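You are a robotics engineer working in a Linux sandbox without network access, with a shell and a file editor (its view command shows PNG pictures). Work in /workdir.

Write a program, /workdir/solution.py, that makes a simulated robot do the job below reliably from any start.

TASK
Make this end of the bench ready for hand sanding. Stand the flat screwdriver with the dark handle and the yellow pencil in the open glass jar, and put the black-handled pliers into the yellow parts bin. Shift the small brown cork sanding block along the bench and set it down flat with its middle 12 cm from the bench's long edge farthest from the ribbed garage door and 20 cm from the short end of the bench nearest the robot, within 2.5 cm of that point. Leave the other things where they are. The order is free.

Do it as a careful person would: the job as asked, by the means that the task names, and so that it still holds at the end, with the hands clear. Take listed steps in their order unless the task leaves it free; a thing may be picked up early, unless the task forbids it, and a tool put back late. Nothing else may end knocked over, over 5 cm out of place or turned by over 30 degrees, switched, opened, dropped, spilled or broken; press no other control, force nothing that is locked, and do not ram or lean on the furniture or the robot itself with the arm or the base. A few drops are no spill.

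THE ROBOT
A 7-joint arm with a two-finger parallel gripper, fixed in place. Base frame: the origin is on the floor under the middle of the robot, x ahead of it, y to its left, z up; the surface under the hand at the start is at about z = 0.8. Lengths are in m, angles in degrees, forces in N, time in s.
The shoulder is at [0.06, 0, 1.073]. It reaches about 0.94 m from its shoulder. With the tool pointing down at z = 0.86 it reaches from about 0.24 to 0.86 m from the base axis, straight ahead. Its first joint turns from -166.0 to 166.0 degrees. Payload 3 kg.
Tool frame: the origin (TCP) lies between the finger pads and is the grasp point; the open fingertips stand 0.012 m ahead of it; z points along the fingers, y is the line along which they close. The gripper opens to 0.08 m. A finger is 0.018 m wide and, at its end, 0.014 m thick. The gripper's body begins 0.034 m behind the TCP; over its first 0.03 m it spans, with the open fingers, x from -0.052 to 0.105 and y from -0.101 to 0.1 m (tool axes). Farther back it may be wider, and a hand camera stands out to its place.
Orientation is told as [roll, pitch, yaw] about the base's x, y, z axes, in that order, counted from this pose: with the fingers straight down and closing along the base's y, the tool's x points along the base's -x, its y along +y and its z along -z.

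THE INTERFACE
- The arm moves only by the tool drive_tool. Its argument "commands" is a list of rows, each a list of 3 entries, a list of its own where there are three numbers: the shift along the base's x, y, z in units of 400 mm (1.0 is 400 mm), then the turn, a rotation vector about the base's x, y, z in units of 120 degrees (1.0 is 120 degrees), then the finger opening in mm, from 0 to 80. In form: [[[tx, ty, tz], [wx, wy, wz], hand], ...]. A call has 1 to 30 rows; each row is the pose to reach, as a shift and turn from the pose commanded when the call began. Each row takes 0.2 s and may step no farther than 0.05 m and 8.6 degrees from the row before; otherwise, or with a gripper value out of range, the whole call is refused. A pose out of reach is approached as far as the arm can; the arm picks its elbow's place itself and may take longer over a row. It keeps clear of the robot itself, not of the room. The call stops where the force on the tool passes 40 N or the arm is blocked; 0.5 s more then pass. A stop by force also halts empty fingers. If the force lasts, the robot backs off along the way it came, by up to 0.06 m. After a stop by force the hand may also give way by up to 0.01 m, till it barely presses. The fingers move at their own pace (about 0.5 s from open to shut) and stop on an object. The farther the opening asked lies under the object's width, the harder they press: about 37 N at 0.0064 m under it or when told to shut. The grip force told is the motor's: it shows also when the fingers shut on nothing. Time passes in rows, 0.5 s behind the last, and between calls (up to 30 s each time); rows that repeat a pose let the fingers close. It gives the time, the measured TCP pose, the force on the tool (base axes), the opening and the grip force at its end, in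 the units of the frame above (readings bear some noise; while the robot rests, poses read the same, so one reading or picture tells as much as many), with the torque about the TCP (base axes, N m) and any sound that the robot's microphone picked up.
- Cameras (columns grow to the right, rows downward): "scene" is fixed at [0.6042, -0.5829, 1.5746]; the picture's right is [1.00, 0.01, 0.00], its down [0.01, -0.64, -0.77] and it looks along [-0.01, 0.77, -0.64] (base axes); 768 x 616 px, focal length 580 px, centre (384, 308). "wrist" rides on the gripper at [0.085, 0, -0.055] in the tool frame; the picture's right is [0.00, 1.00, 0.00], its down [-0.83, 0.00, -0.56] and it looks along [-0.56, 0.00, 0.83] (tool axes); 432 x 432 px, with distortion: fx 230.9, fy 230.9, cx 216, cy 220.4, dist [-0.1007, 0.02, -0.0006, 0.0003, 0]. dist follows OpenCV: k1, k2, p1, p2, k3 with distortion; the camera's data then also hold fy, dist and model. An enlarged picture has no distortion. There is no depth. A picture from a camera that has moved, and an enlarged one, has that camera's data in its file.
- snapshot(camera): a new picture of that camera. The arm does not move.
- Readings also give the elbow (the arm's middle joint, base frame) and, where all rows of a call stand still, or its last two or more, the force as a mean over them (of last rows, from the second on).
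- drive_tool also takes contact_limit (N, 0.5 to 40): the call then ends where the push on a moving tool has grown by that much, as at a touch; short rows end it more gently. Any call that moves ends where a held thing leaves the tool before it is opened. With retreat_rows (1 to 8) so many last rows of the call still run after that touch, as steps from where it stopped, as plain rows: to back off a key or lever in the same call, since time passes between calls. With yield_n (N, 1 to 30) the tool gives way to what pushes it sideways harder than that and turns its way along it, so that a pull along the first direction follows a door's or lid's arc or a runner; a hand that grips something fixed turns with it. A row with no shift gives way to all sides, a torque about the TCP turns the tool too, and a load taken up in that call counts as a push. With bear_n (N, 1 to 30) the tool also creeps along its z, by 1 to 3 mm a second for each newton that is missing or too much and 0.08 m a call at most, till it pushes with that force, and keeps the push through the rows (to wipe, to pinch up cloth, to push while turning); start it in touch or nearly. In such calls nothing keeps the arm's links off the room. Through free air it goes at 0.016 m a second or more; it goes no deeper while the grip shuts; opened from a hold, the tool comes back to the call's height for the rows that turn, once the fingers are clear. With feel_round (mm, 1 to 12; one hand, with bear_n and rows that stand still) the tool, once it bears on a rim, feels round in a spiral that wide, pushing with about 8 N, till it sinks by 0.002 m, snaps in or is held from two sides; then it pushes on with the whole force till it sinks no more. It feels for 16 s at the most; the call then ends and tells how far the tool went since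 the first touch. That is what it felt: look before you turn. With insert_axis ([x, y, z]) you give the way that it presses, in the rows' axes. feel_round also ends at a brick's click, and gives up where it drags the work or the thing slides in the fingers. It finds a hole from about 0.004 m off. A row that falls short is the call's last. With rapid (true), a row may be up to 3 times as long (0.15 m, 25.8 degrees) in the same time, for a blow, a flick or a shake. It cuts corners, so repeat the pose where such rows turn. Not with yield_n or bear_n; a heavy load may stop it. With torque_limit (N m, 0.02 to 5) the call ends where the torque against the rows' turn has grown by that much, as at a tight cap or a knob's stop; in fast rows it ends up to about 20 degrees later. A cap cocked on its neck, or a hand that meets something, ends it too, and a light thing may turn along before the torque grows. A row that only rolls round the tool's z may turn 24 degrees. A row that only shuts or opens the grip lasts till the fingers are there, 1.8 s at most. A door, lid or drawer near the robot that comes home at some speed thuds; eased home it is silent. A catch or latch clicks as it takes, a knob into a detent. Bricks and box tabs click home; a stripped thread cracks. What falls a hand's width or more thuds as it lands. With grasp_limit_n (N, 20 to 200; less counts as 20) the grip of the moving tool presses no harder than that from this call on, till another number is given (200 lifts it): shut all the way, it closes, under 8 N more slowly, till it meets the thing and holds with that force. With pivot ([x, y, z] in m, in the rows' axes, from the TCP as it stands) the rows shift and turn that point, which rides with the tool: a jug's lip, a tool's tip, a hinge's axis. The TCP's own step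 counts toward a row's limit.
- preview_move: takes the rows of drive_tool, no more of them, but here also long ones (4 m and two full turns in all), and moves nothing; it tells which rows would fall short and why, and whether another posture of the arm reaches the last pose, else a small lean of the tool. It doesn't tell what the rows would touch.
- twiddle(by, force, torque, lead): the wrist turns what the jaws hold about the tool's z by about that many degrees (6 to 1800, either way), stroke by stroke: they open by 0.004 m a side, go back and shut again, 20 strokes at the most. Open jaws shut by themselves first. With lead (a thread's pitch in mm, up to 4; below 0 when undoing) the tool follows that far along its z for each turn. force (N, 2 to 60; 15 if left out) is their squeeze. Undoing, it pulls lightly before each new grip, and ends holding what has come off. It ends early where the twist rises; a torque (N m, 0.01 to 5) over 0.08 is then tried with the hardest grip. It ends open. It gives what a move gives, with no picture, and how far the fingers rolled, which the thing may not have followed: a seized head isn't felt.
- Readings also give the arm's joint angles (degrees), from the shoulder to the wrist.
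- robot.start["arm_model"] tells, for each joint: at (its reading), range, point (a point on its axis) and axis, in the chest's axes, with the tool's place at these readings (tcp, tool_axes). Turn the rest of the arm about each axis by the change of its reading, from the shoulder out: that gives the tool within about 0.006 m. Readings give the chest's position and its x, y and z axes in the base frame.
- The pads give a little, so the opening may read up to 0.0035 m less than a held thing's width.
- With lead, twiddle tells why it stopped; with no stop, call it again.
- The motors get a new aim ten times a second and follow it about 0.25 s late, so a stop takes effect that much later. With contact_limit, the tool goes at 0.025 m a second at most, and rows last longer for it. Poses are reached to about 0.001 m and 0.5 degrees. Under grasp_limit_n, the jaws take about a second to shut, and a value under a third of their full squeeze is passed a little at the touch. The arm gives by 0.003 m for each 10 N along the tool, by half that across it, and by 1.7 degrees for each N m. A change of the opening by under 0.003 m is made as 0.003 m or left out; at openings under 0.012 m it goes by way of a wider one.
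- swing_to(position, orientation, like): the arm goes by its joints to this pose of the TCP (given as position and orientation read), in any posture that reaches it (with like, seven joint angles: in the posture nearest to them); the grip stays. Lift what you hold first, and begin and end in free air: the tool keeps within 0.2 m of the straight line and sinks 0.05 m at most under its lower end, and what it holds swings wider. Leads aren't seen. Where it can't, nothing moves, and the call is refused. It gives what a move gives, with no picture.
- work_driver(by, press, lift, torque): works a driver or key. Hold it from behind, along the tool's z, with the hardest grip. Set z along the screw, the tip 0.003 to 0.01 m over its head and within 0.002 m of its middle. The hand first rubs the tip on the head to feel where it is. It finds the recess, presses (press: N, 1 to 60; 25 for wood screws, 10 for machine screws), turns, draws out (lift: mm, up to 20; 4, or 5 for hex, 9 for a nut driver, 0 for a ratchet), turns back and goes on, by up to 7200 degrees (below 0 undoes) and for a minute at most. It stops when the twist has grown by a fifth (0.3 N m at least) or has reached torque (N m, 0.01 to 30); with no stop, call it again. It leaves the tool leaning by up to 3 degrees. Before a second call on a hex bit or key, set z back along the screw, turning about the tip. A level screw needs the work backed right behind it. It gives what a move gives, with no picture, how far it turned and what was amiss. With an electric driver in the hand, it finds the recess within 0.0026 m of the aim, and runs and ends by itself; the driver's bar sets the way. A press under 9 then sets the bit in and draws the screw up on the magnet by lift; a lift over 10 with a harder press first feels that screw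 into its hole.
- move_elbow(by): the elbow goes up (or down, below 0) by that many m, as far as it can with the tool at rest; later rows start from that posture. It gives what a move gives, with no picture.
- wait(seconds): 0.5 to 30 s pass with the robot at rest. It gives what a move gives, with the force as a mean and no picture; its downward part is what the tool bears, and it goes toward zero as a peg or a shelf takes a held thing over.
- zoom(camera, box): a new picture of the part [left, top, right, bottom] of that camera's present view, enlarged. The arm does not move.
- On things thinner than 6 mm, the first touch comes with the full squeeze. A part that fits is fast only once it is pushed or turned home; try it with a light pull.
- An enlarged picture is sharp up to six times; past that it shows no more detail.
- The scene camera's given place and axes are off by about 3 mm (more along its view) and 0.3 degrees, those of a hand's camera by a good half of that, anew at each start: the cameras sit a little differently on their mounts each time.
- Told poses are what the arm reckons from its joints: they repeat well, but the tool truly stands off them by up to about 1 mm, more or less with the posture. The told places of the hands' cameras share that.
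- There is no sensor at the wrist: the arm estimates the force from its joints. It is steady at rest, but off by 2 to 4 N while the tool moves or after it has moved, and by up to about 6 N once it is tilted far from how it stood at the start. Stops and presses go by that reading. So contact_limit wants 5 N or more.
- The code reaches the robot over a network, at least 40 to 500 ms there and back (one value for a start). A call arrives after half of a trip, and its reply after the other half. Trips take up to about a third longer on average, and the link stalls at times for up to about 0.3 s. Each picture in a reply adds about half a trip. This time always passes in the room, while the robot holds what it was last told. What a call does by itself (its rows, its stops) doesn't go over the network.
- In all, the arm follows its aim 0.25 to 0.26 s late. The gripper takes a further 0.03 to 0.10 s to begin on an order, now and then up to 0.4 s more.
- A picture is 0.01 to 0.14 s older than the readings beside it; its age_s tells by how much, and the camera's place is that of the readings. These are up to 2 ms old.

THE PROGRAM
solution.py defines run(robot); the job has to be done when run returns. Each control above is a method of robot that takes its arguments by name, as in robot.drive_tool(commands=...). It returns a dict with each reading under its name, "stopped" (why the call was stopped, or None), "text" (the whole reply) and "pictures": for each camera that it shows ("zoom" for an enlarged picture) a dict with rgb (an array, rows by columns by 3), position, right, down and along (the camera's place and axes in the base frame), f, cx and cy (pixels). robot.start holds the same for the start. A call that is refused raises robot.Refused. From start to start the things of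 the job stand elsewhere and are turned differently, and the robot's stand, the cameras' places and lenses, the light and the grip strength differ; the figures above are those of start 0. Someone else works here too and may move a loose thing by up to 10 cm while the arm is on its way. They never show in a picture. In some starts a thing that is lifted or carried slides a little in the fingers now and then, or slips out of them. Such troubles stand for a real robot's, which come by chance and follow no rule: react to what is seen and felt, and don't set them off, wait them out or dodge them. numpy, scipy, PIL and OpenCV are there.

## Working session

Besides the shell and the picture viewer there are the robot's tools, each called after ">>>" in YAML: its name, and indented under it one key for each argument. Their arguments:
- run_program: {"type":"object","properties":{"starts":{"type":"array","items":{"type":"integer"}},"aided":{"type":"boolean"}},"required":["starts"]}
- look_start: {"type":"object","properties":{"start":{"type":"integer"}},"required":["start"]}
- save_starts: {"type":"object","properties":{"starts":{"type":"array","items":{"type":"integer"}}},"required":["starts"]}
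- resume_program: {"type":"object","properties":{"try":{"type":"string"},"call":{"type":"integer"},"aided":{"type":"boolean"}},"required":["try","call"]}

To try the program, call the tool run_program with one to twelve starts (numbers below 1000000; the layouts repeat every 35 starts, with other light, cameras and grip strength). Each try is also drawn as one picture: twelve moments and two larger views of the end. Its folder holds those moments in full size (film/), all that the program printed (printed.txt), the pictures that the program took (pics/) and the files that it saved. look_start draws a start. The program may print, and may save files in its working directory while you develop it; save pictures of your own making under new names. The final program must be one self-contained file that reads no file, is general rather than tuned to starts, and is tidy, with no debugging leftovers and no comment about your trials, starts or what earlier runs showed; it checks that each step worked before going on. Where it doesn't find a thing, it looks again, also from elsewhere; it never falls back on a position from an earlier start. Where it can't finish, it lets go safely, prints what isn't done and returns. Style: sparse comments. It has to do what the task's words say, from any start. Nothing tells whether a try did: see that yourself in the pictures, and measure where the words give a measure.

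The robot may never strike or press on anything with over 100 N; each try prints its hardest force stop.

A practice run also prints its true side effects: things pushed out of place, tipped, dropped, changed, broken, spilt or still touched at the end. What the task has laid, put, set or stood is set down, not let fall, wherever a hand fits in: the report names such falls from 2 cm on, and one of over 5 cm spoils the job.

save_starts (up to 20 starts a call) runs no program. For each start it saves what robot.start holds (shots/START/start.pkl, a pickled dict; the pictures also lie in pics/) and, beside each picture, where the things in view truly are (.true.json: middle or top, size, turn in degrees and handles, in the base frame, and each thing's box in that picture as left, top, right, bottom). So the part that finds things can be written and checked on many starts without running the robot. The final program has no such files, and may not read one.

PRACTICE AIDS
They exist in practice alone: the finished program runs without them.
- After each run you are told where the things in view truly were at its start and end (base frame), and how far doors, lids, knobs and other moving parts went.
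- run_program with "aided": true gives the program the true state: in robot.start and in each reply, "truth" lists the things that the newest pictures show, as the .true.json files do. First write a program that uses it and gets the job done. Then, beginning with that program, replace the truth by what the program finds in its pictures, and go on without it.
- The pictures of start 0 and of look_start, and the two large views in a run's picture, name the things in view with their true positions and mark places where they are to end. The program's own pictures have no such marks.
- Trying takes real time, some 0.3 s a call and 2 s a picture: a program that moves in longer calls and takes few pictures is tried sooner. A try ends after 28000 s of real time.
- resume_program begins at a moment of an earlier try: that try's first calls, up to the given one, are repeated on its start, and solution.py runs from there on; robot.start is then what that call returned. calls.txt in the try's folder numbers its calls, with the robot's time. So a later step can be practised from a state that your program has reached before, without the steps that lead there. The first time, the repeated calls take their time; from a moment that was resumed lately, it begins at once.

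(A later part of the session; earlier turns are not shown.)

```bash
cd /workdir; cat src/h_job.py
```

```text
# ---------------------------------------------------------------- the job

class Eyes:
    def __init__(self, robot, arm):
        self.robot, self.arm = robot, arm
        self.cameras = {"scene": Camera(1.0), "wrist": Camera(0.6)}
        self.scene = self.snapshot("scene")

    def view(self, camera, picture):
        """A picture with the robot itself blanked out."""
        view, arm = View(picture, self.cameras[camera]), self.arm
        solids = [apply(arm.pose, part) for part in fingers(arm.opening) + [PALM]]
        if camera == "scene":
            solids += arm.kinematics.solids(arm.joints) + [apply(arm.pose, part) for part in FITTINGS]
        view.hide(solids)
        return view

    def snapshot(self, camera):
        return self.view(camera, self.robot.snapshot(camera=camera)["pictures"][camera])

    def zoom(self, points, radius):
        """An enlarged scene picture of everything within the radius of the points."""
        pixels = self.scene.project(np.reshape(points, (-1, 1, 3)) + np.vstack([radius * circle(12), 0.16 * UP]))
        low, high = (np.nan_to_num(bound(pixels, (0, 1))).clip(0, self.scene.size) for bound in (np.min, np.max))
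        size = self.scene.size * np.clip(((high - low) / self.scene.size).max(), 0.2, 1)
        low = np.clip((low + high - size) / 2, 0, self.scene.size - size)
        reply = self.robot.zoom(camera="scene", box=[int(value) for value in (*low, *(low + size))])
        return self.view("scene", reply["pictures"]["zoom"])

    def look(self, points, radius=0.24):
        return [self.snapshot("wrist"), self.zoom(points, radius)]


class Load:
    """A thing in the hand: where it lay, how it was taken, how it is held now and at what slope it stops sagging."""

    def __init__(self, name, origin, tool):
        self.name, self.origin = name, origin
        hold = np.linalg.inv(origin) @ tool
        self.taken = self.hold = aligned(hold) if name in TOOLS else hold
        self.hang = 0.0

    def pose(self, tool):
        return tool @ np.linalg.inv(self.hold)

    def level(self):
        """The hold once the thing lies on the bench again."""
        return shift(pads_of(self.hold)[0] - pads_of(self.taken)[0]) @ self.taken

    def sag(self):
        return tilt_of(self.hold) - tilt_of(self.taken)

    def is_shallow(self):
        return pads_of(self.hold)[2] > pads_of(self.taken)[2] + 0.005

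    def points(self):
        """The loaded hand in the tool frame, with room for the pliers' heavy head to swing down."""
        swing = (self.name == "pliers") * (PLIERS.reach + abs(pads_of(self.hold)[0]) - 0.035)
        return np.vstack([loaded_hand(self.name, self.hold), swing * circle(24)[:, [0, 2, 1]]])


def displacement(a, b):
    ends = [(-0.07, 0, 0), (0.07, 0, 0)]
    return np.linalg.norm(apply(a, ends) - apply(b, ends), axis=1).max()


class Job:
    def __init__(self, robot):
        self.setbacks = (Trouble, robot.Refused)
        self.arm = Arm(robot)
        self.eyes = Eyes(robot, self.arm)
        self.planner = Planner(self.arm.kinematics)
        self.things = self.planner.things
        self.goal = None
        self.load = None
        self.done = set()
        self.first_seen = {}
        self.fresh_grips = []
        self.tours = 0

    # -- moving

    def move(self, poses, **options):
        stopped = self.arm.follow(poses, **options)
        if self.load and stopped:
            self.arm.set_grip(0)
        if self.load and self.arm.opening < 0.0025:
            name, self.load = self.load.name, None
            raise Trouble(f"the {name} slipped out of the fingers")
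        return stopped

    def route(self, goal):
        points = self.load.points() if self.load else hand_points(0.08)
        return self.planner.route(self.arm.aim, self.arm.joints, goal, points)

    def column(self, pose, start, end):
        return self.arm.kinematics.raised(pose, span(start, end, 0.02))

    def rise(self):
        foot = self.arm.aim
        height = self.route(foot)[0][0, 2, 3] - foot[2, 3]
        if height > 0.002:
            way = self.column(foot, 0, height)
            self.move(way[1:2], step=0.007)
            self.move(way[2:])

    def travel(self, goal):
        """Go up, and across to above the goal."""
        self.rise()
        path, joints = self.route(goal)
        stopped = self.move(path)
        if stopped == FELL_SHORT:
            self.move([shift(z=0.06) @ self.arm.aim])
            stopped = self.arm.swing(shift(z=0.06) @ path[-1], joints)
            if stopped is None or stopped == FELL_SHORT:
                stopped = self.move(path[-1:])
        if stopped:
            self.planner.failures.append(goal)
            raise Trouble(f"the hand did not get to its place: {stopped}")
        self.arm.lift_elbow(joints)

    def descend(self, goal, height=0.0, contact_limit=8):
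        """Go down to a height over the goal, unless something is in the way."""
        start = max(self.arm.aim[2, 3] - goal[2, 3], height)
        options = {"contact_limit": contact_limit} if contact_limit else {}
        return self.move(self.column(goal, start, height), **options)

    def lower(self, way, touches=3):
        """Go down to a way and feel along it; gives how far from its end the hand has stopped."""
        stopped = self.descend(way[0])
        curved = len(way) > 2 and apart(self.arm.pose, way[0])[0] < 0.03
        for _ in range(touches if curved else not stopped):
            passed = np.argmin(apart(self.arm.pose, way[:-1])[0])
            touched = self.move(way[passed + 1:], step=0.002, contact_limit=6)
            if not touched or apart(self.arm.pose, way[-1])[0] < 0.015:
                break
        return apart(self.arm.pose, way[-1])[0]

    # -- looking

    def tour(self, bench):
        """Pictures of this end of the bench from four places; each tour has places of its own."""
        wobble = 0.05 * circle(5)[2 * self.tours % 5] * (self.tours > 0)
        spots = apply(bench, np.array([(0.17, 0.2, 0), (0.17, -0.18, 0), (0.5, -0.18, 0), (0.5, 0.2, 0)]) + wobble)
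        bearings = self.arm.kinematics.bearing(spots)
        way = 1 if self.arm.kinematics.bearing(self.arm.pose[:3, 3]) < bearings.mean() else -1
        spots = spots[np.argsort(way * bearings)]
        rolls = np.radians([-50, 10, 70, 130])[::(-1) ** self.tours]
        self.tours += 1
        views = []
        for k, (spot, roll) in enumerate(zip(spots, rolls)):
            self.hover_over(spot, roll)
            views += self.eyes.look(spots[(k + 2) % 4], 0.26)
        return views

    def hover_over(self, spot, roll):
        pose = self.planner.viewpoint(spot, roll)
        if pose is None:
            return
        if self.arm.is_wound_up():
            self.arm.unwind(pose)
        with contextlib.suppress(Trouble):
            self.travel(pose)

    def measure_bench(self):
        views = [self.eyes.scene, self.eyes.snapshot("wrist")]
        bench = find_bench(views)
        for _ in range(3):
            views = views[:2] + views[2:][-8:] + self.tour(bench)
            before, bench = bench, find_bench(views)
            side = door_side(views, bench)
            if side and apart(before, bench)[0] < 0.1:
                break
        if not side:
            raise Trouble("could not make out the garage door")
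        calibrate(views, bench)
        self.planner.bench = bench = fit_bench(views, bench)
        self.goal = apply(bench, [(GOAL_FROM_END, -side * (BENCH_WIDTH / 2 - GOAL_FROM_EDGE), 0)])[0]
        return views

    def survey(self):
        """Find everything that stands or lies on this end of the bench."""
        views = self.measure_bench() if self.goal is None else self.tour(self.planner.bench)
        grid = Grid(self.planner.bench, (0, 0.9), (-BENCH_WIDTH / 2, BENCH_WIDTH / 2), 0.002)
        bare = bare_bench(views, grid)
        learn_colours(views, grid, bare)
        for name in PARTS:
            if name in TOOLS and name in self.done:
                continue
            finder = Finder(name, views, self.things)
            finds = [finder.search(self.planner.bench)]
            finds += [finder.fit(self.things[name])] if name in self.things else []
            finds = [(pose, likeness) for pose, likeness in finds
                     if likeness > CONVINCING[name] and not self.is_lookalike(name, pose, likeness)]
            if finds:
                self.things[name] = max(finds, key=lambda found: found[1])[0]
                self.first_seen.setdefault(name, (views, self.things[name]))
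            elif name in HELD_WIDTHS:
                self.things.pop(name, None)
        self.planner.mark_clutter(grid, bare)

    def is_lookalike(self, name, pose, likeness):
        """Whether the spot looked much the same when the thing was first found somewhere else."""
        views, first = self.first_seen.get(name, (None, pose))
        return apart(first, pose)[0] > 0.2 and Finder(name, views, {}).likeness(pose) > 0.45 * likeness

    def refresh(self, views, needed=None):
        """Bring the things near the hand up to date; gives how far the farthest has moved."""
        moved = 0.0
        for name, known in list(self.things.items()):
            if name != needed and apart(known, self.arm.pose)[0] > 0.45:
                continue
            finder = Finder(name, [view for view in views if view.overlooks(known)], self.things)
            before, sight = finder.likeness(known), finder.in_sight(known)
            if sight < 0.3 or (name != needed and before > CONVINCING[name] * min(sight, 1)):
                continue
            pose, likeness = finder.track(self.planner.bench, known)
            distance = displacement(pose, known)
            if likeness > max(CONVINCING[name], before + 0.05 + 5 * min(distance, 0.02)):
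                self.things[name], moved = pose, max(moved, distance)
            elif name == needed and sight > 0.6 and max(likeness, before) < 0.6 * CONVINCING[name]:
                raise Trouble(f"lost sight of the {name}")
        return moved

    def recheck_hold(self, views):
        """See whether the held thing has turned or slid; gives by how much."""
        load = self.load
        before, sag, hang = load.pose(self.arm.pose), load.sag(), load.hang
        load.hold = Finder(load.name, views, {}).in_hand(self.arm.pose, load.hold)
        after = load.pose(self.arm.pose)
        slope = max(0.0, np.arcsin(-after[2, 0]))
        load.hang = slope if load.sag() > sag + PIVOT else min(hang, slope)
        return max(displacement(before, after), 0.1 * (hang - load.hang))

    def nose_gap(self):
        """How high the nose of the held pliers is over the bin's floor."""
        nose = self.load.pose(self.arm.pose) @ shift(PLIERS.reach)
        return max(0.0, nose[2, 3] - BENCH_Z - BIN_FLOOR - 0.003)

    def is_caught(self, views):
        """Whether the held tool has been swung aside, as by a rim, instead of reaching down into its container."""
        self.recheck_hold(views)
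        if self.load.name == "pliers":
            return self.nose_gap() > 0.025
        finder, pose = Finder(self.load.name, views, {}), self.load.pose(self.arm.pose)
        return finder.in_sight(pose) > 0.3 and finder.score(pose[None], 2)[0] < 0.05

    def evidence_inside(self, name, views):
        """How plainly the views show a tool in its container; 1 is just enough."""
        container = self.things[CONTAINERS[name]]
        if CONTAINERS[name] == "bin":
            return Finder("bin", views, self.things).dark_share(container) / SEEN_INSIDE[name]
        finder = Finder(name, views, {})
        pose, likeness = finder.in_jar(container)
        if likeness < SEEN_INSIDE[name] or finder.in_sight(pose) < 0.5:
            return 0.0
        self.planner.standing[name] = np.linalg.inv(container) @ pose
        return likeness / SEEN_INSIDE[name]

    def confirm(self, name):
        """Look for a tool in its container, from other places if need be."""
        views = []
        for roll, needed in ((None, 1.5), (0, 1.2), (1.6, 1.0)):
            spot = self.things[CONTAINERS[name]][:3, 3]
            if roll is not None:
                self.hover_over(spot, roll)
            views += self.eyes.look(spot + 0.05 * UP, 0.16)
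            self.refresh(views[-2:])
            if self.evidence_inside(name, views) > needed:
                return
        self.planner.standing.pop(name, None)
        raise Trouble(f"cannot see the {name} in the {CONTAINERS[name]}")

    # -- handling

    def take(self, name, choose):
        """Pick a thing up; choose gives a hold and places for it, and is asked again whenever things have moved."""
        self.arm.grip = OPEN_TO_TAKE[name]
        for _ in range(4):
            hold, places = choose()
            self.travel(self.things[name] @ hold)
            if self.approach(name, hold):
                break
        else:
            raise Trouble(f"could not get the fingers round the {name}")
        self.arm.set_grip(0)
        if not HELD_WIDTHS[name][0] < self.arm.opening < HELD_WIDTHS[name][1]:
            self.let_go(OPEN_TO_TAKE[name])
            self.planner.failures.append(self.things[name] @ hold)
            raise Trouble(f"the fingers did not close on the {name}")
        load = self.load = Load(name, self.things.pop(name), self.arm.pose)
        self.rise()
        if name == "block" and self.arm.opening < BLOCK_WIDTH + 0.001:
            load.taken = load.hold = aligned(load.hold)
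        self.recheck_hold(self.eyes.look(self.arm.pose[:3, 3] - 0.1 * UP, 0.2))
        if places is None and self.fresh_grips.count(name) < 2 and load.is_shallow():
            self.fresh_grips.append(name)
            raise Trouble(f"the {name} slid to the fingertips, which calls for a fresh grip")
        return places

    def approach(self, name, hold):
        """Go down to a hold in stages, looking before and after each; False if the plan no longer fits."""
        def disturbed():
            return self.refresh(self.eyes.look(self.things[name][:3, 3]), name) > 0.008

        if disturbed():
            return False
        goal, slack = self.things[name] @ hold, 0.005 * (name in ("pencil", "pliers"))
        blocked = self.descend(goal, 0.06)
        if not blocked:
            if disturbed():
                return False
            goal = self.things[name] @ hold
            blocked = self.lower(shift(z=[0.012, -slack]) @ goal) > slack + 0.004
        if blocked:
            if not disturbed():
                self.planner.failures.append(goal)
            return False
        if slack:
            self.move([shift(z=max(0.0008, goal[2, 3] - 0.002 - self.arm.pose[2, 3])) @ self.arm.pose])
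        return not disturbed()

    def let_go(self, opening):
        self.load = None
        self.arm.set_grip(opening)
        self.rise()

    def bring(self, plan, needed=None):
        """Bring the held thing above the way that plan gives, until a fresh look finds little changed.

        plan is told whether it is asked for the first time, for then a look is sure to follow."""
        change = np.inf
        for looks_left in (3, 2, 1, 0):
            way = plan(np.isinf(change))
            self.travel(way[0])
            if change < 0.012 or not looks_left:
                break
            views = self.eyes.look([np.r_[way[0, :2, 3], BENCH_Z], self.arm.pose[:3, 3] - 0.1 * UP], 0.2)
            change = max(self.refresh(views, needed), self.recheck_hold(views))
            if change < 0.003:
                break
        return way

    def lay(self, places, cost):
        """Set the held thing down on the bench, at the best of the places."""
        load = self.load
        for _ in range(2):
            way = self.bring(lambda _: self.planner.laying(load.name, load.level(), load.sag(), places, cost))
            if self.lower(way, 8 if abs(load.sag()) > PIVOT else 3) < 0.035:
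                break
            self.planner.failures.append(way[0])
        else:
            raise Trouble(f"something is in the way of setting the {load.name} down")
        self.things[load.name] = place = way[-2] @ np.linalg.inv(load.level())
        self.let_go(OPEN_TO_TAKE[load.name])
        self.refresh(self.eyes.look(place[:3, 3]), load.name)

    def put_in(self):
        """Stand the held tool on the floor of its container and let go."""
        load, container = self.load, CONTAINERS[self.load.name]

        def plan(first):
            cost, way = self.planner.putting(load.name, load.hold, load.hang, may_sag=first)
            if np.isinf(cost):
                raise Trouble(f"found no way into the {container} with this hold")
            return way

        for slack in (0.02, 0.03, 0.04):
            way = self.bring(plan, container)
            if container == "bin":
                over_rim = apply(way[0], hand_points(0.08))[:, 2].min() - BENCH_Z - BIN_HEIGHT
                self.descend(way[0], max(0.025, 0.02 - over_rim), contact_limit=None)
            left = self.lower(way)
            views = self.eyes.look(self.things[container][:3, 3])
            steady, caught = self.refresh(views, container) < 0.025, self.is_caught(views)
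            if steady and left < slack and not caught:
                break
            if steady:
                self.planner.failures.append(way[0])
            if caught:
                raise Trouble(f"the {load.name} caught on the rim of the {container}")
        else:
            raise Trouble(f"the {load.name} did not go down into the {container}")
        if container == "jar":
            self.planner.standing[load.name] = np.linalg.inv(self.things["jar"]) @ load.pose(self.arm.pose)
        else:  # the nose has to bear on the floor, and after a touch the hand backs off a little
            self.move([shift(z=-self.nose_gap()) @ self.arm.pose], step=0.002, contact_limit=6)
            self.move([shift(z=-0.004) @ self.arm.pose], step=0.002)
        self.let_go(OPEN_TO_LEAVE[load.name])

    def put_aside(self):
        """Set whatever is still in the hand down on the bench, and bring the hand clear."""
        with contextlib.suppress(*self.setbacks):
            if self.load:
                self.lay(*self.planner.free_places(self.load.name, [self.load.origin[:3, 3], self.goal]))
        with contextlib.suppress(*self.setbacks):
            if self.load:
                back = self.load.origin @ self.load.taken
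                self.travel(back)
                self.lower(shift(z=[0.02, -0.005]) @ back)
                self.let_go(OPEN_TO_TAKE[self.load.name])
        with contextlib.suppress(*self.setbacks):
            self.rise()

    def stow(self, name):
        for may_move in (True, True, False):
            places = self.take(name, lambda: self.planner.for_tool(name, self.goal, may_move))
            if places is None:
                break
            self.lay(*places)
        self.put_in()
        self.confirm(name)

    def shift_block(self):
        self.refresh(self.eyes.look(self.things["block"][:3, 3]), "block")
        for tolerance in (0.01, 0.012, 0.015, 0.02):
            if np.linalg.norm((self.things["block"][:3, 3] - self.goal)[:2]) < tolerance:
                return
            self.lay(*self.take("block", lambda: self.planner.for_block(self.goal)))
        raise Trouble("the block is not at its place")

    def attempt(self, name):
        for thing in [CONTAINERS.get(name, name)] + ["sander"] * (self.tours < 3):
            if thing not in self.things:
                raise Trouble(f"cannot find the {thing}")
        if name == "block":
            self.shift_block()
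        elif name in self.things:
            self.done.discard("block")
            self.stow(name)
        else:
            self.confirm(name)

    def run(self):
        tries = dict.fromkeys(["pencil", "pliers", "screwdriver", "block"], 0)
        stale = True
        while steps := [name for name in tries if name not in self.done and tries[name] < 6]:
            name = min(steps, key=lambda name: tries[name] // 2 + 1.5 * (name == "block"))
            self.planner.margin = 0.011 if tries[name] < 2 else 0.005
            try:
                if self.load:
                    raise Trouble("the hand is not free")
                if stale:
                    self.survey()
                    stale = False
                self.attempt(name)
                self.done.add(name)
            except self.setbacks as trouble:
                print(f"{name}: {trouble}")
                tries[name] += 1
                self.put_aside()
                stale = True
        for name in tries:
            if name not in self.done:
                print(f"Not done: the {name}.")


def run(robot):
    Job(robot).run()
```

```bash
cd /workdir; cat src/a_head.py src/b_arm.py; cat src/e_view.py
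```

```text
"""Tidy the end of the bench: pencil and screwdriver into the jar, pliers into the bin, cork block to its place."""
import contextlib

import cv2
import numpy as np
from scipy import ndimage, optimize, spatial
from scipy.spatial.transform import Rotation

UP = np.array([0.0, 0.0, 1.0])
TOOL_DOWN = np.diag([-1.0, 1.0, -1.0])

BENCH_Z = 0.8
BENCH_WIDTH = 0.84
GOAL_FROM_END, GOAL_FROM_EDGE = 0.20, 0.12
JAR_HEIGHT, JAR_FLOOR, JAR_MOUTH, JAR_RADIUS = 0.158, 0.007, 0.041, 0.048
BIN_LENGTH, BIN_WIDTH, BIN_HEIGHT, BIN_LIP, BIN_FLOOR = 0.235, 0.15, 0.125, 0.07, 0.003
BLOCK_LENGTH, BLOCK_WIDTH, BLOCK_HEIGHT = 0.11, 0.062, 0.03


class Trouble(Exception):
    """A step did not work out; the job may try it again."""


# ---------------------------------------------------------------- geometry

def turn(axis, angle):
    """Rigid transforms for turns about the x, y or z axis."""
    angle = np.asarray(angle, float)
    i, j = {"x": (1, 2), "y": (2, 0), "z": (0, 1)}[axis]
    out = np.tile(np.eye(4), angle.shape + (1, 1))
    out[..., i, i] = out[..., j, j] = np.cos(angle)
    out[..., j, i], out[..., i, j] = np.sin(angle), -np.sin(angle)
    return out


def shift(x=0.0, y=0.0, z=0.0):
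    offset = np.stack(np.broadcast_arrays(x, y, z), -1)
    out = np.tile(np.eye(4), offset.shape[:-1] + (1, 1))
    out[..., :3, 3] = offset
    return out


def frame(rotation, position):
    out = np.eye(4)
    out[:3, :3], out[:3, 3] = rotation, position
    return out


def flat(x, y, heading=0.0):
    """Frame on the bench top."""
    return shift(x, y, BENCH_Z) @ turn("z", heading)


def heading(pose):
    return np.arctan2(pose[..., 1, 0], pose[..., 0, 0])


def apply(pose, points):
    return np.asarray(points) @ np.swapaxes(pose[..., :3, :3], -1, -2) + pose[..., None, :3, 3]


def unit(v):
    return v / np.maximum(np.linalg.norm(v, axis=-1, keepdims=True), 1e-9)


def rotvec(a, b):
    """Rotation vector, in base axes, that turns pose a into pose b."""
    return Rotation.from_matrix(b[..., :3, :3] @ np.swapaxes(a[..., :3, :3], -1, -2)).as_rotvec()


def apart(a, b):
    return np.linalg.norm(b[..., :3, 3] - a[..., :3, 3], axis=-1), np.linalg.norm(rotvec(a, b), axis=-1)


def blend(a, b, t):
    return frame(Rotation.from_rotvec(t * rotvec(a, b)).as_matrix() @ a[:3, :3], (1 - t) * a[:3, 3] + t * b[:3, 3])


def combos(*values):
    return [v.ravel() for v in np.meshgrid(*values, indexing="ij")]


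def span(low, high, step):
    return np.linspace(low, high, int(np.ceil(abs(high - low) / step - 1e-6)) + 1)


def circle(count):
    angle = np.arange(count) * 2 * np.pi / count
    return np.c_[np.cos(angle), np.sin(angle), np.zeros(count)]


# ---------------------------------------------------------------- arm

FELL_SHORT = "the arm fell short"
WRIST_BEHIND_TOOL, WRIST_OFF_AXIS = 0.21, 0.088
EASY_STRETCH, FULL_STRETCH = 0.7, 0.711


class Kinematics:
    def __init__(self, start):
        model = start["arm_model"]
        chest = frame(np.array(start["chest axes"]).T, start["chest position"])
        self.points = apply(chest, model["point"])
        self.axes = unit(np.array(model["axis"]) @ chest[:3, :3].T)
        self.tool = chest @ frame(Rotation.from_matrix(np.array(model["tool_axes"]).T).as_matrix(), model["tcp"])
        self.at = np.radians(model["at"])
        self.low, self.high = np.radians(model["range"]).T
        self.low[3] = np.radians(44)  # the elbow stays short of full stretch
        self.shoulder = self.points[1]

    def forward(self, q):
        """Tool poses, joint points and joint axes for rows of joint angles."""
        pose = np.tile(np.eye(4), (len(q), 1, 1))
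        points, axes = [], []
        for point, axis, angle in zip(self.points, self.axes, (q - self.at).T):
            points.append(pose[:, :3, :3] @ point + pose[:, :3, 3])
            axes.append(pose[:, :3, :3] @ axis)
            step = np.tile(np.eye(4), (len(q), 1, 1))
            step[:, :3, :3] = Rotation.from_rotvec(angle[:, None] * axis).as_matrix()
            step[:, :3, 3] = point - step[:, :3, :3] @ point
            pose = pose @ step
        return pose @ self.tool, np.stack(points, 1), np.stack(axes, 1)

    def bearing(self, points):
        return np.arctan2(points[..., 1] - self.shoulder[1], points[..., 0] - self.shoulder[0])

    def stretch(self, poses):
        """The least distance from shoulder to wrist that each pose takes."""
        offset = self.shoulder - poses[..., :3, 3] + WRIST_BEHIND_TOOL * poses[..., :3, 2]
        along = (offset * poses[..., :3, 2]).sum(-1)
        return np.hypot(along, np.linalg.norm(np.cross(offset, poses[..., :3, 2]), axis=-1) - WRIST_OFF_AXIS)

    def raised(self, poses, heights):
        """The poses higher up, and drawn in where that would overstretch the arm."""
        limit = np.maximum(self.stretch(poses), EASY_STRETCH)
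        poses = shift(z=heights) @ poses
        inward = unit((self.shoulder - poses[..., :3, 3]) * [1, 1, 0])
        for _ in range(3):
            poses[..., :3, 3] += inward * np.maximum(0, self.stretch(poses) - limit)[..., None]
        return poses

    def solve(self, poses, seed=None):
        """Elbow-up joint angles for the poses, and how awkward each is (infinite when out of reach)."""
        if seed is None:
            bearing = self.bearing(poses[:, :3, 3] - 0.2 * poses[:, :3, 2])
            r = poses[:, :3, :3] @ TOOL_DOWN
            yaw = np.arctan2(r[:, 1, 0] - r[:, 0, 1], r[:, 0, 0] + r[:, 1, 1])
            middle = (self.low[6] + self.high[6]) / 2
            q = np.tile(np.radians([0.0, 10, 0, 105, 0, 65, 0]), (len(poses), 1))
            q[:, 0], q[:, 6] = bearing, (bearing - yaw - middle + np.pi) % (2 * np.pi) - np.pi + middle
        else:
            q = np.array(np.broadcast_to(seed, (len(poses), 7)))
        for step in range(36):
            tool, points, axes = self.forward(q)
            error = np.c_[poses[:, :3, 3] - tool[:, :3, 3], 0.3 * rotvec(tool, poses)]
            jacobian = np.concatenate([np.cross(axes, tool[:, None, :3, 3] - points), 0.3 * axes], 2)
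            ease = -q * np.array([0, 0, 0.5, 0, 0.08, 0, 0]) * (step < 26)
            error -= np.einsum("nji,nj->ni", jacobian, ease)
            normal = np.swapaxes(jacobian, 1, 2) @ jacobian + 1e-4 * np.eye(6)
            move = ease + (jacobian @ np.linalg.solve(normal, error[..., None]))[..., 0]
            q = np.clip(q + move / np.maximum(1, np.abs(move).max(1, keepdims=True) / 0.3), self.low, self.high)
        distance, angle = apart(self.forward(q)[0], poses)
        room = np.degrees(np.minimum(q - self.low, self.high - q))
        cost = (np.maximum(0, 1 - room / [25, 25, 25, 14, 25, 60, 35]) ** 2 @ [1, 1, 1, 1, 1, 3, 2]
                + 0.2 * q[:, 4] ** 2 + 0.2 * q[:, 2] ** 2)
        reached = (distance < 0.001) & (angle < 0.01) & (np.delete(room, 3, 1).min(1) > 6)
        return q, np.where(reached, cost, np.inf)

    def solids(self, q):
        """Convex hulls round the links, for blanking them out of pictures."""
        tool, points, _ = (a[0] for a in self.forward(q[None]))
        ball = np.vstack([circle(8), circle(8)[:, [0, 2, 1]], circle(8)[:, [2, 0, 1]]])
        knots = [points[1] - 0.33 * UP, points[1], points[3], points[5], points[6], tool[:3, 3] - 0.14 * tool[:3, 2]]
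        radii = (0.11, 0.115, 0.115, 0.1, 0.07, 0.055)
        return [np.vstack([knots[k] + radii[k] * ball, knots[k + 1] + radii[k + 1] * ball]) for k in range(5)]

    def links(self, q):
        """Points on the underside of the wrist and forearm."""
        _, points, axes = self.forward(q)
        elbow, wrist, side = points[:, 3], points[:, 5], axes[:, 5]
        balls = [(wrist + k * side, 0.058) for k in (-0.075, 0, 0.075)]
        balls += [(wrist + t * (elbow - wrist) + k * side, 0.05) for t in (0.25, 0.5, 0.8) for k in (-0.06, 0.06)]
        shell = np.vstack([circle(10), circle(8) * 0.7 - UP * 0.71, -UP])
        return np.concatenate([centre[:, None] + radius * shell for centre, radius in balls], 1)


class Arm:
    def __init__(self, robot):
        self.robot = robot
        self.kinematics = Kinematics(robot.start)
        self.grip = 0.08
        self.read(robot.start)

    def read(self, reply, aim=None):
        orientation = Rotation.from_euler("xyz", reply["orientation"], degrees=True).as_matrix()
        self.pose = frame(orientation @ TOOL_DOWN, reply["position"])
        self.joints = np.radians(reply["joint angles"])
        self.opening = reply["opening"]
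        self.aim = self.pose
        if aim is not None and not reply["stopped"] and self.is_at(aim):
            self.aim = aim
        return reply["stopped"]

    def is_at(self, pose):
        distance, angle = apart(self.pose, pose)
        return distance < 0.005 and angle < 0.035

    def rows(self, poses):
        return [[((p[:3, 3] - self.aim[:3, 3]) / 0.4).tolist(), (np.degrees(rotvec(self.aim, p)) / 120).tolist(),
                 float(np.clip(self.grip * 1000, 0, 80))] for p in poses]

    def follow(self, poses, step=0.035, **options):
        """Drive through the poses; gives the reason if the arm stopped early."""
        path, last = [], self.aim
        for pose in poses:
            distance, angle = apart(last, pose)
            count = int(max(distance / step, angle / np.radians(7))) + 1
            path += [blend(last, pose, (k + 1) / count) for k in range(count)]
            last = pose
        while path:
            part = path[:30]
            part = part[:next((k for k, p in enumerate(part) if apart(self.aim, p)[1] > 2.9), 30)]
            path = path[len(part):]
            stopped = self.read(self.robot.drive_tool(commands=self.rows(part), **options), part[-1])
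            if stopped:
                return stopped
            if not self.is_at(part[-1]):
                self.read(self.robot.wait(seconds=0.5), part[-1])
                if not self.is_at(part[-1]):
                    return FELL_SHORT
        return None

    def set_grip(self, opening):
        self.grip = opening
        self.follow([self.aim] * 4)

    def lift_elbow(self, joints):
        """Bring the elbow back up if it has sunk well under where it is in the given posture."""
        planned, now = self.kinematics.forward(np.array([joints, self.joints]))[1][:, 3, 2]
        if now < planned - 0.04:
            self.read(self.robot.move_elbow(by=float(planned - now)), self.aim)

    def swing(self, pose, joints):
        angles = Rotation.from_matrix(pose[:3, :3] @ TOOL_DOWN).as_euler("xyz", degrees=True)
        try:
            reply = self.robot.swing_to(position=pose[:3, 3].tolist(), orientation=angles.tolist(),
                                        like=np.degrees(joints).tolist())
        except self.robot.Refused as refusal:
            return str(refusal)
        return self.read(reply, pose) or (None if self.is_at(pose) else FELL_SHORT)

    def is_wound_up(self):
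        """Whether the hand is high and the elbow far back and to one side, where the robot's own body may trap it."""
        return self.pose[2, 3] > BENCH_Z + 0.3 and self.joints[1] < -0.6 and abs(self.joints[2]) > 0.6

    def unwind(self, pose):
        """Swing to a pose in the usual posture; if there is no way, first open the elbow, then stand the arm up."""
        goal = self.kinematics.solve(pose[None])[0][0]
        for elbow, lean in ((50, 1), (25, 0)):
            if self.swing(pose, goal) is None:
                return
            q = self.joints * [1, lean, 1, 1, 1, 1, 1]
            q[3] = np.radians(elbow)
            self.swing(self.kinematics.forward(q[None])[0][0], q)
        self.swing(pose, goal)

# ---------------------------------------------------------------- pictures

def lookup(image, pixels, border=np.nan):
    """Bilinear values at picture coordinates of any shape."""
    count = pixels.size // 2
    padded = np.full((-(-count // 1024) * 1024, 2), -9, np.float32)
    padded[:count] = np.nan_to_num(pixels.reshape(-1, 2) - 0.5, nan=-9)
    values = cv2.remap(image, padded.reshape(-1, 1024, 2), None, cv2.INTER_LINEAR, borderValue=(border,) * 4)
    return values.reshape((-1,) + image.shape[2:])[:count].reshape(pixels.shape[:-1] + image.shape[2:])


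def masked_blur(image, sigma):
    seen = np.isfinite(image)
    weight = cv2.GaussianBlur(seen.astype(np.float32), (0, 0), sigma)
    total = cv2.GaussianBlur(np.where(seen, image, 0).astype(np.float32), (0, 0), sigma)
    return np.where(seen, total / np.maximum(weight, 1e-6), np.nan)


def ramp(value, low, high):
    return np.clip((value - low) / (high - low), 0, 1)


class Camera:
    """What is learnt about one camera: how it truly sits on its mount, and how the bench looks in it."""

    def __init__(self, spread):
        self.spread = spread * np.array([0.003, 0.003, 0.004, 0.005, 0.005, 0.005])
        self.error = np.zeros(6)
        self.bench_colour = np.array([0.34, 0.14], np.float32)

    @staticmethod
    def correction(error):
        return frame(Rotation.from_rotvec(error[3:]).as_matrix(), error[:3])


class View:
    def __init__(self, picture, camera):
        self.camera = camera
        self.told = frame(np.array([picture[k] for k in ("right", "down", "along")]).T, picture["position"])
        self.told[:3, :3] = Rotation.from_matrix(self.told[:3, :3]).as_matrix()
        self.focal, self.centre = picture["f"], np.array([picture["cx"], picture["cy"]])
        self.distortion = picture.get("dist")
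        self.rgb = np.asarray(picture["rgb"], np.uint8)
        self.size = np.array(self.rgb.shape[1::-1])
        self.light = np.log(cv2.GaussianBlur(self.rgb.sum(2, np.float32) + 12, (0, 0), 0.5))

    @property
    def pose(self):
        return self.told @ Camera.correction(self.camera.error)

    def project(self, points):
        pose = self.pose.astype(np.float32)
        local = (np.asarray(points, np.float32) - pose[:3, 3]) @ pose[:3, :3]
        xy = local[..., :2] / np.where(local[..., 2:] > 0.005, local[..., 2:], np.nan)
        if self.distortion is not None:
            k1, k2, p1, p2, _ = np.asarray(self.distortion, np.float32)
            x, y = xy[..., 0], xy[..., 1]
            r2 = np.minimum(x * x + y * y, 4)
            gain = 1 + k1 * r2 + k2 * r2 * r2
            xy = np.stack([x * gain + 2 * p1 * x * y + p2 * (r2 + 2 * x * x),
                           y * gain + 2 * p2 * x * y + p1 * (r2 + 2 * y * y)], -1)
        return xy * np.float32(self.focal) + self.centre.astype(np.float32)

    def covered(self, solids, grow=0):
        """The pixels that convex solids, given by their points, cover."""
        mask = np.zeros(self.light.shape, np.uint8)
        for points in solids:
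            pixels = self.project(points)
            pixels = pixels[np.isfinite(pixels).all(1)].clip(-2e4, 2e4)
            if len(pixels) > 2:
                cv2.fillConvexPoly(mask, cv2.convexHull(pixels.astype(np.int32)), 1)
        return cv2.dilate(mask, np.ones((2 * grow + 1,) * 2, np.uint8)) > 0

    def hide(self, solids):
        self.light[self.covered(solids, 3)] = np.nan

    def colour(self, sigma):
        """Yellowness and redness, which change little with the light."""
        r, g, b = np.moveaxis(cv2.GaussianBlur(self.rgb + np.float32(4), (0, 0), sigma), -1, 0)
        return np.stack([np.log((r + g) / (2 * b)), np.log(r / g)], -1)

    def cue(self, name, solids=()):
        """A picture that is about 1 higher on a material than on the bench, with the solids blanked out."""
        sigma = 0.6 if name in ("dark", "steel", "pencil", "gold") else 1.3
        yellow, red = np.moveaxis(self.colour(sigma) - self.camera.bench_colour, -1, 0)
        image = {
            "dark": lambda: -self.light - 2.2 * np.minimum(yellow, 0.3),
            "steel": lambda: ramp(-yellow, -0.05, 0.15),
            "pencil": lambda: ramp(yellow, 0.04, 0.32) * ramp(red, 0.42, 0.28),
            "gold": lambda: np.minimum(yellow, 0.7) * 2,
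            "cork": lambda: (ramp(red, 0.055, 0.11) * ramp(red, 0.26, 0.2) * ramp(yellow - 3 * red, 0.12, 0.0)
                             * ramp(yellow, 0.08, 0.16)),
            "plastic": lambda: ramp(yellow - 1.5 * np.maximum(red, 0), 0.15, 0.4),
            "glass": lambda: ramp(0.35 * yellow - red, 0.02, 0.075) * ramp(yellow, 0.3, 0.15),
            "rust": lambda: ramp(red - 0.5 * yellow, 0.05, 0.14),
            "grey": lambda: ramp(-yellow, 0.03, 0.16),
        }[name]()
        image[np.isnan(self.light) | self.covered(solids)] = np.nan
        return image

    def sample(self, image, points):
        return lookup(image, self.project(points))

    def sharpness(self, points):
        """Pixels per millimetre, capped where more is of no use."""
        return np.minimum(self.focal / 1000 / np.linalg.norm(points - self.pose[:3, 3], axis=-1), 1.2)

    def overlooks(self, pose):
        """Whether the view is steep enough to tell where a thing lies; the fixed camera's always is."""
        return self.distortion is None or unit(self.pose[:3, 3] - pose[:3, 3])[2] > 0.55

    def sees(self, points):
        return np.isfinite(self.sample(self.light, points))


class Grid:
    """Cells in a level plane; rows run along the frame's y and columns along its x."""

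    def __init__(self, pose, xs, ys, cell):
        self.pose, self.cell = pose, cell
        self.xs, self.ys = np.arange(*xs, cell), np.arange(*ys, cell)
        x, y = np.meshgrid(self.xs, self.ys)
        self.points = apply(pose, np.stack([x, y, np.zeros_like(x)], -1)).astype(np.float32)

    def index(self, points):
        local = apply(np.linalg.inv(self.pose), points)
        return (local[..., :2] - [self.xs[0], self.ys[0]]) / self.cell

    def texture(self, view):
        sigma = 0.4 * self.cell * view.focal / (view.pose[2, 3] - BENCH_Z + 0.2)
        light = masked_blur(view.sample(masked_blur(view.light, sigma), self.points), 0.6)
        return np.clip(light - masked_blur(light, 4), -0.25, 0.25)


def polish(score, pose, moves, steps, rounds):
    """Pattern search; moves turns rows of offsets into transforms of the pose."""
    offsets = np.stack(combos(*[(0, -1, 1) if step else (0,) for step in steps]), 1) * steps
    for size in rounds:
        for _ in range(6):
            poses = moves(pose, offsets * size)
            best = np.argmax(score(poses, size))
            pose = poses[best]
            if best == 0:
                break
    return pose


def slide(pose, offsets):
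    """Move a pose over the bench, along and across its own heading."""
    level = shift(*pose[:3, 3]) @ turn("z", heading(pose))
    return level @ shift(offsets[:, 0], offsets[:, 1]) @ turn("z", offsets[:, 2]) @ np.linalg.inv(level) @ pose
```

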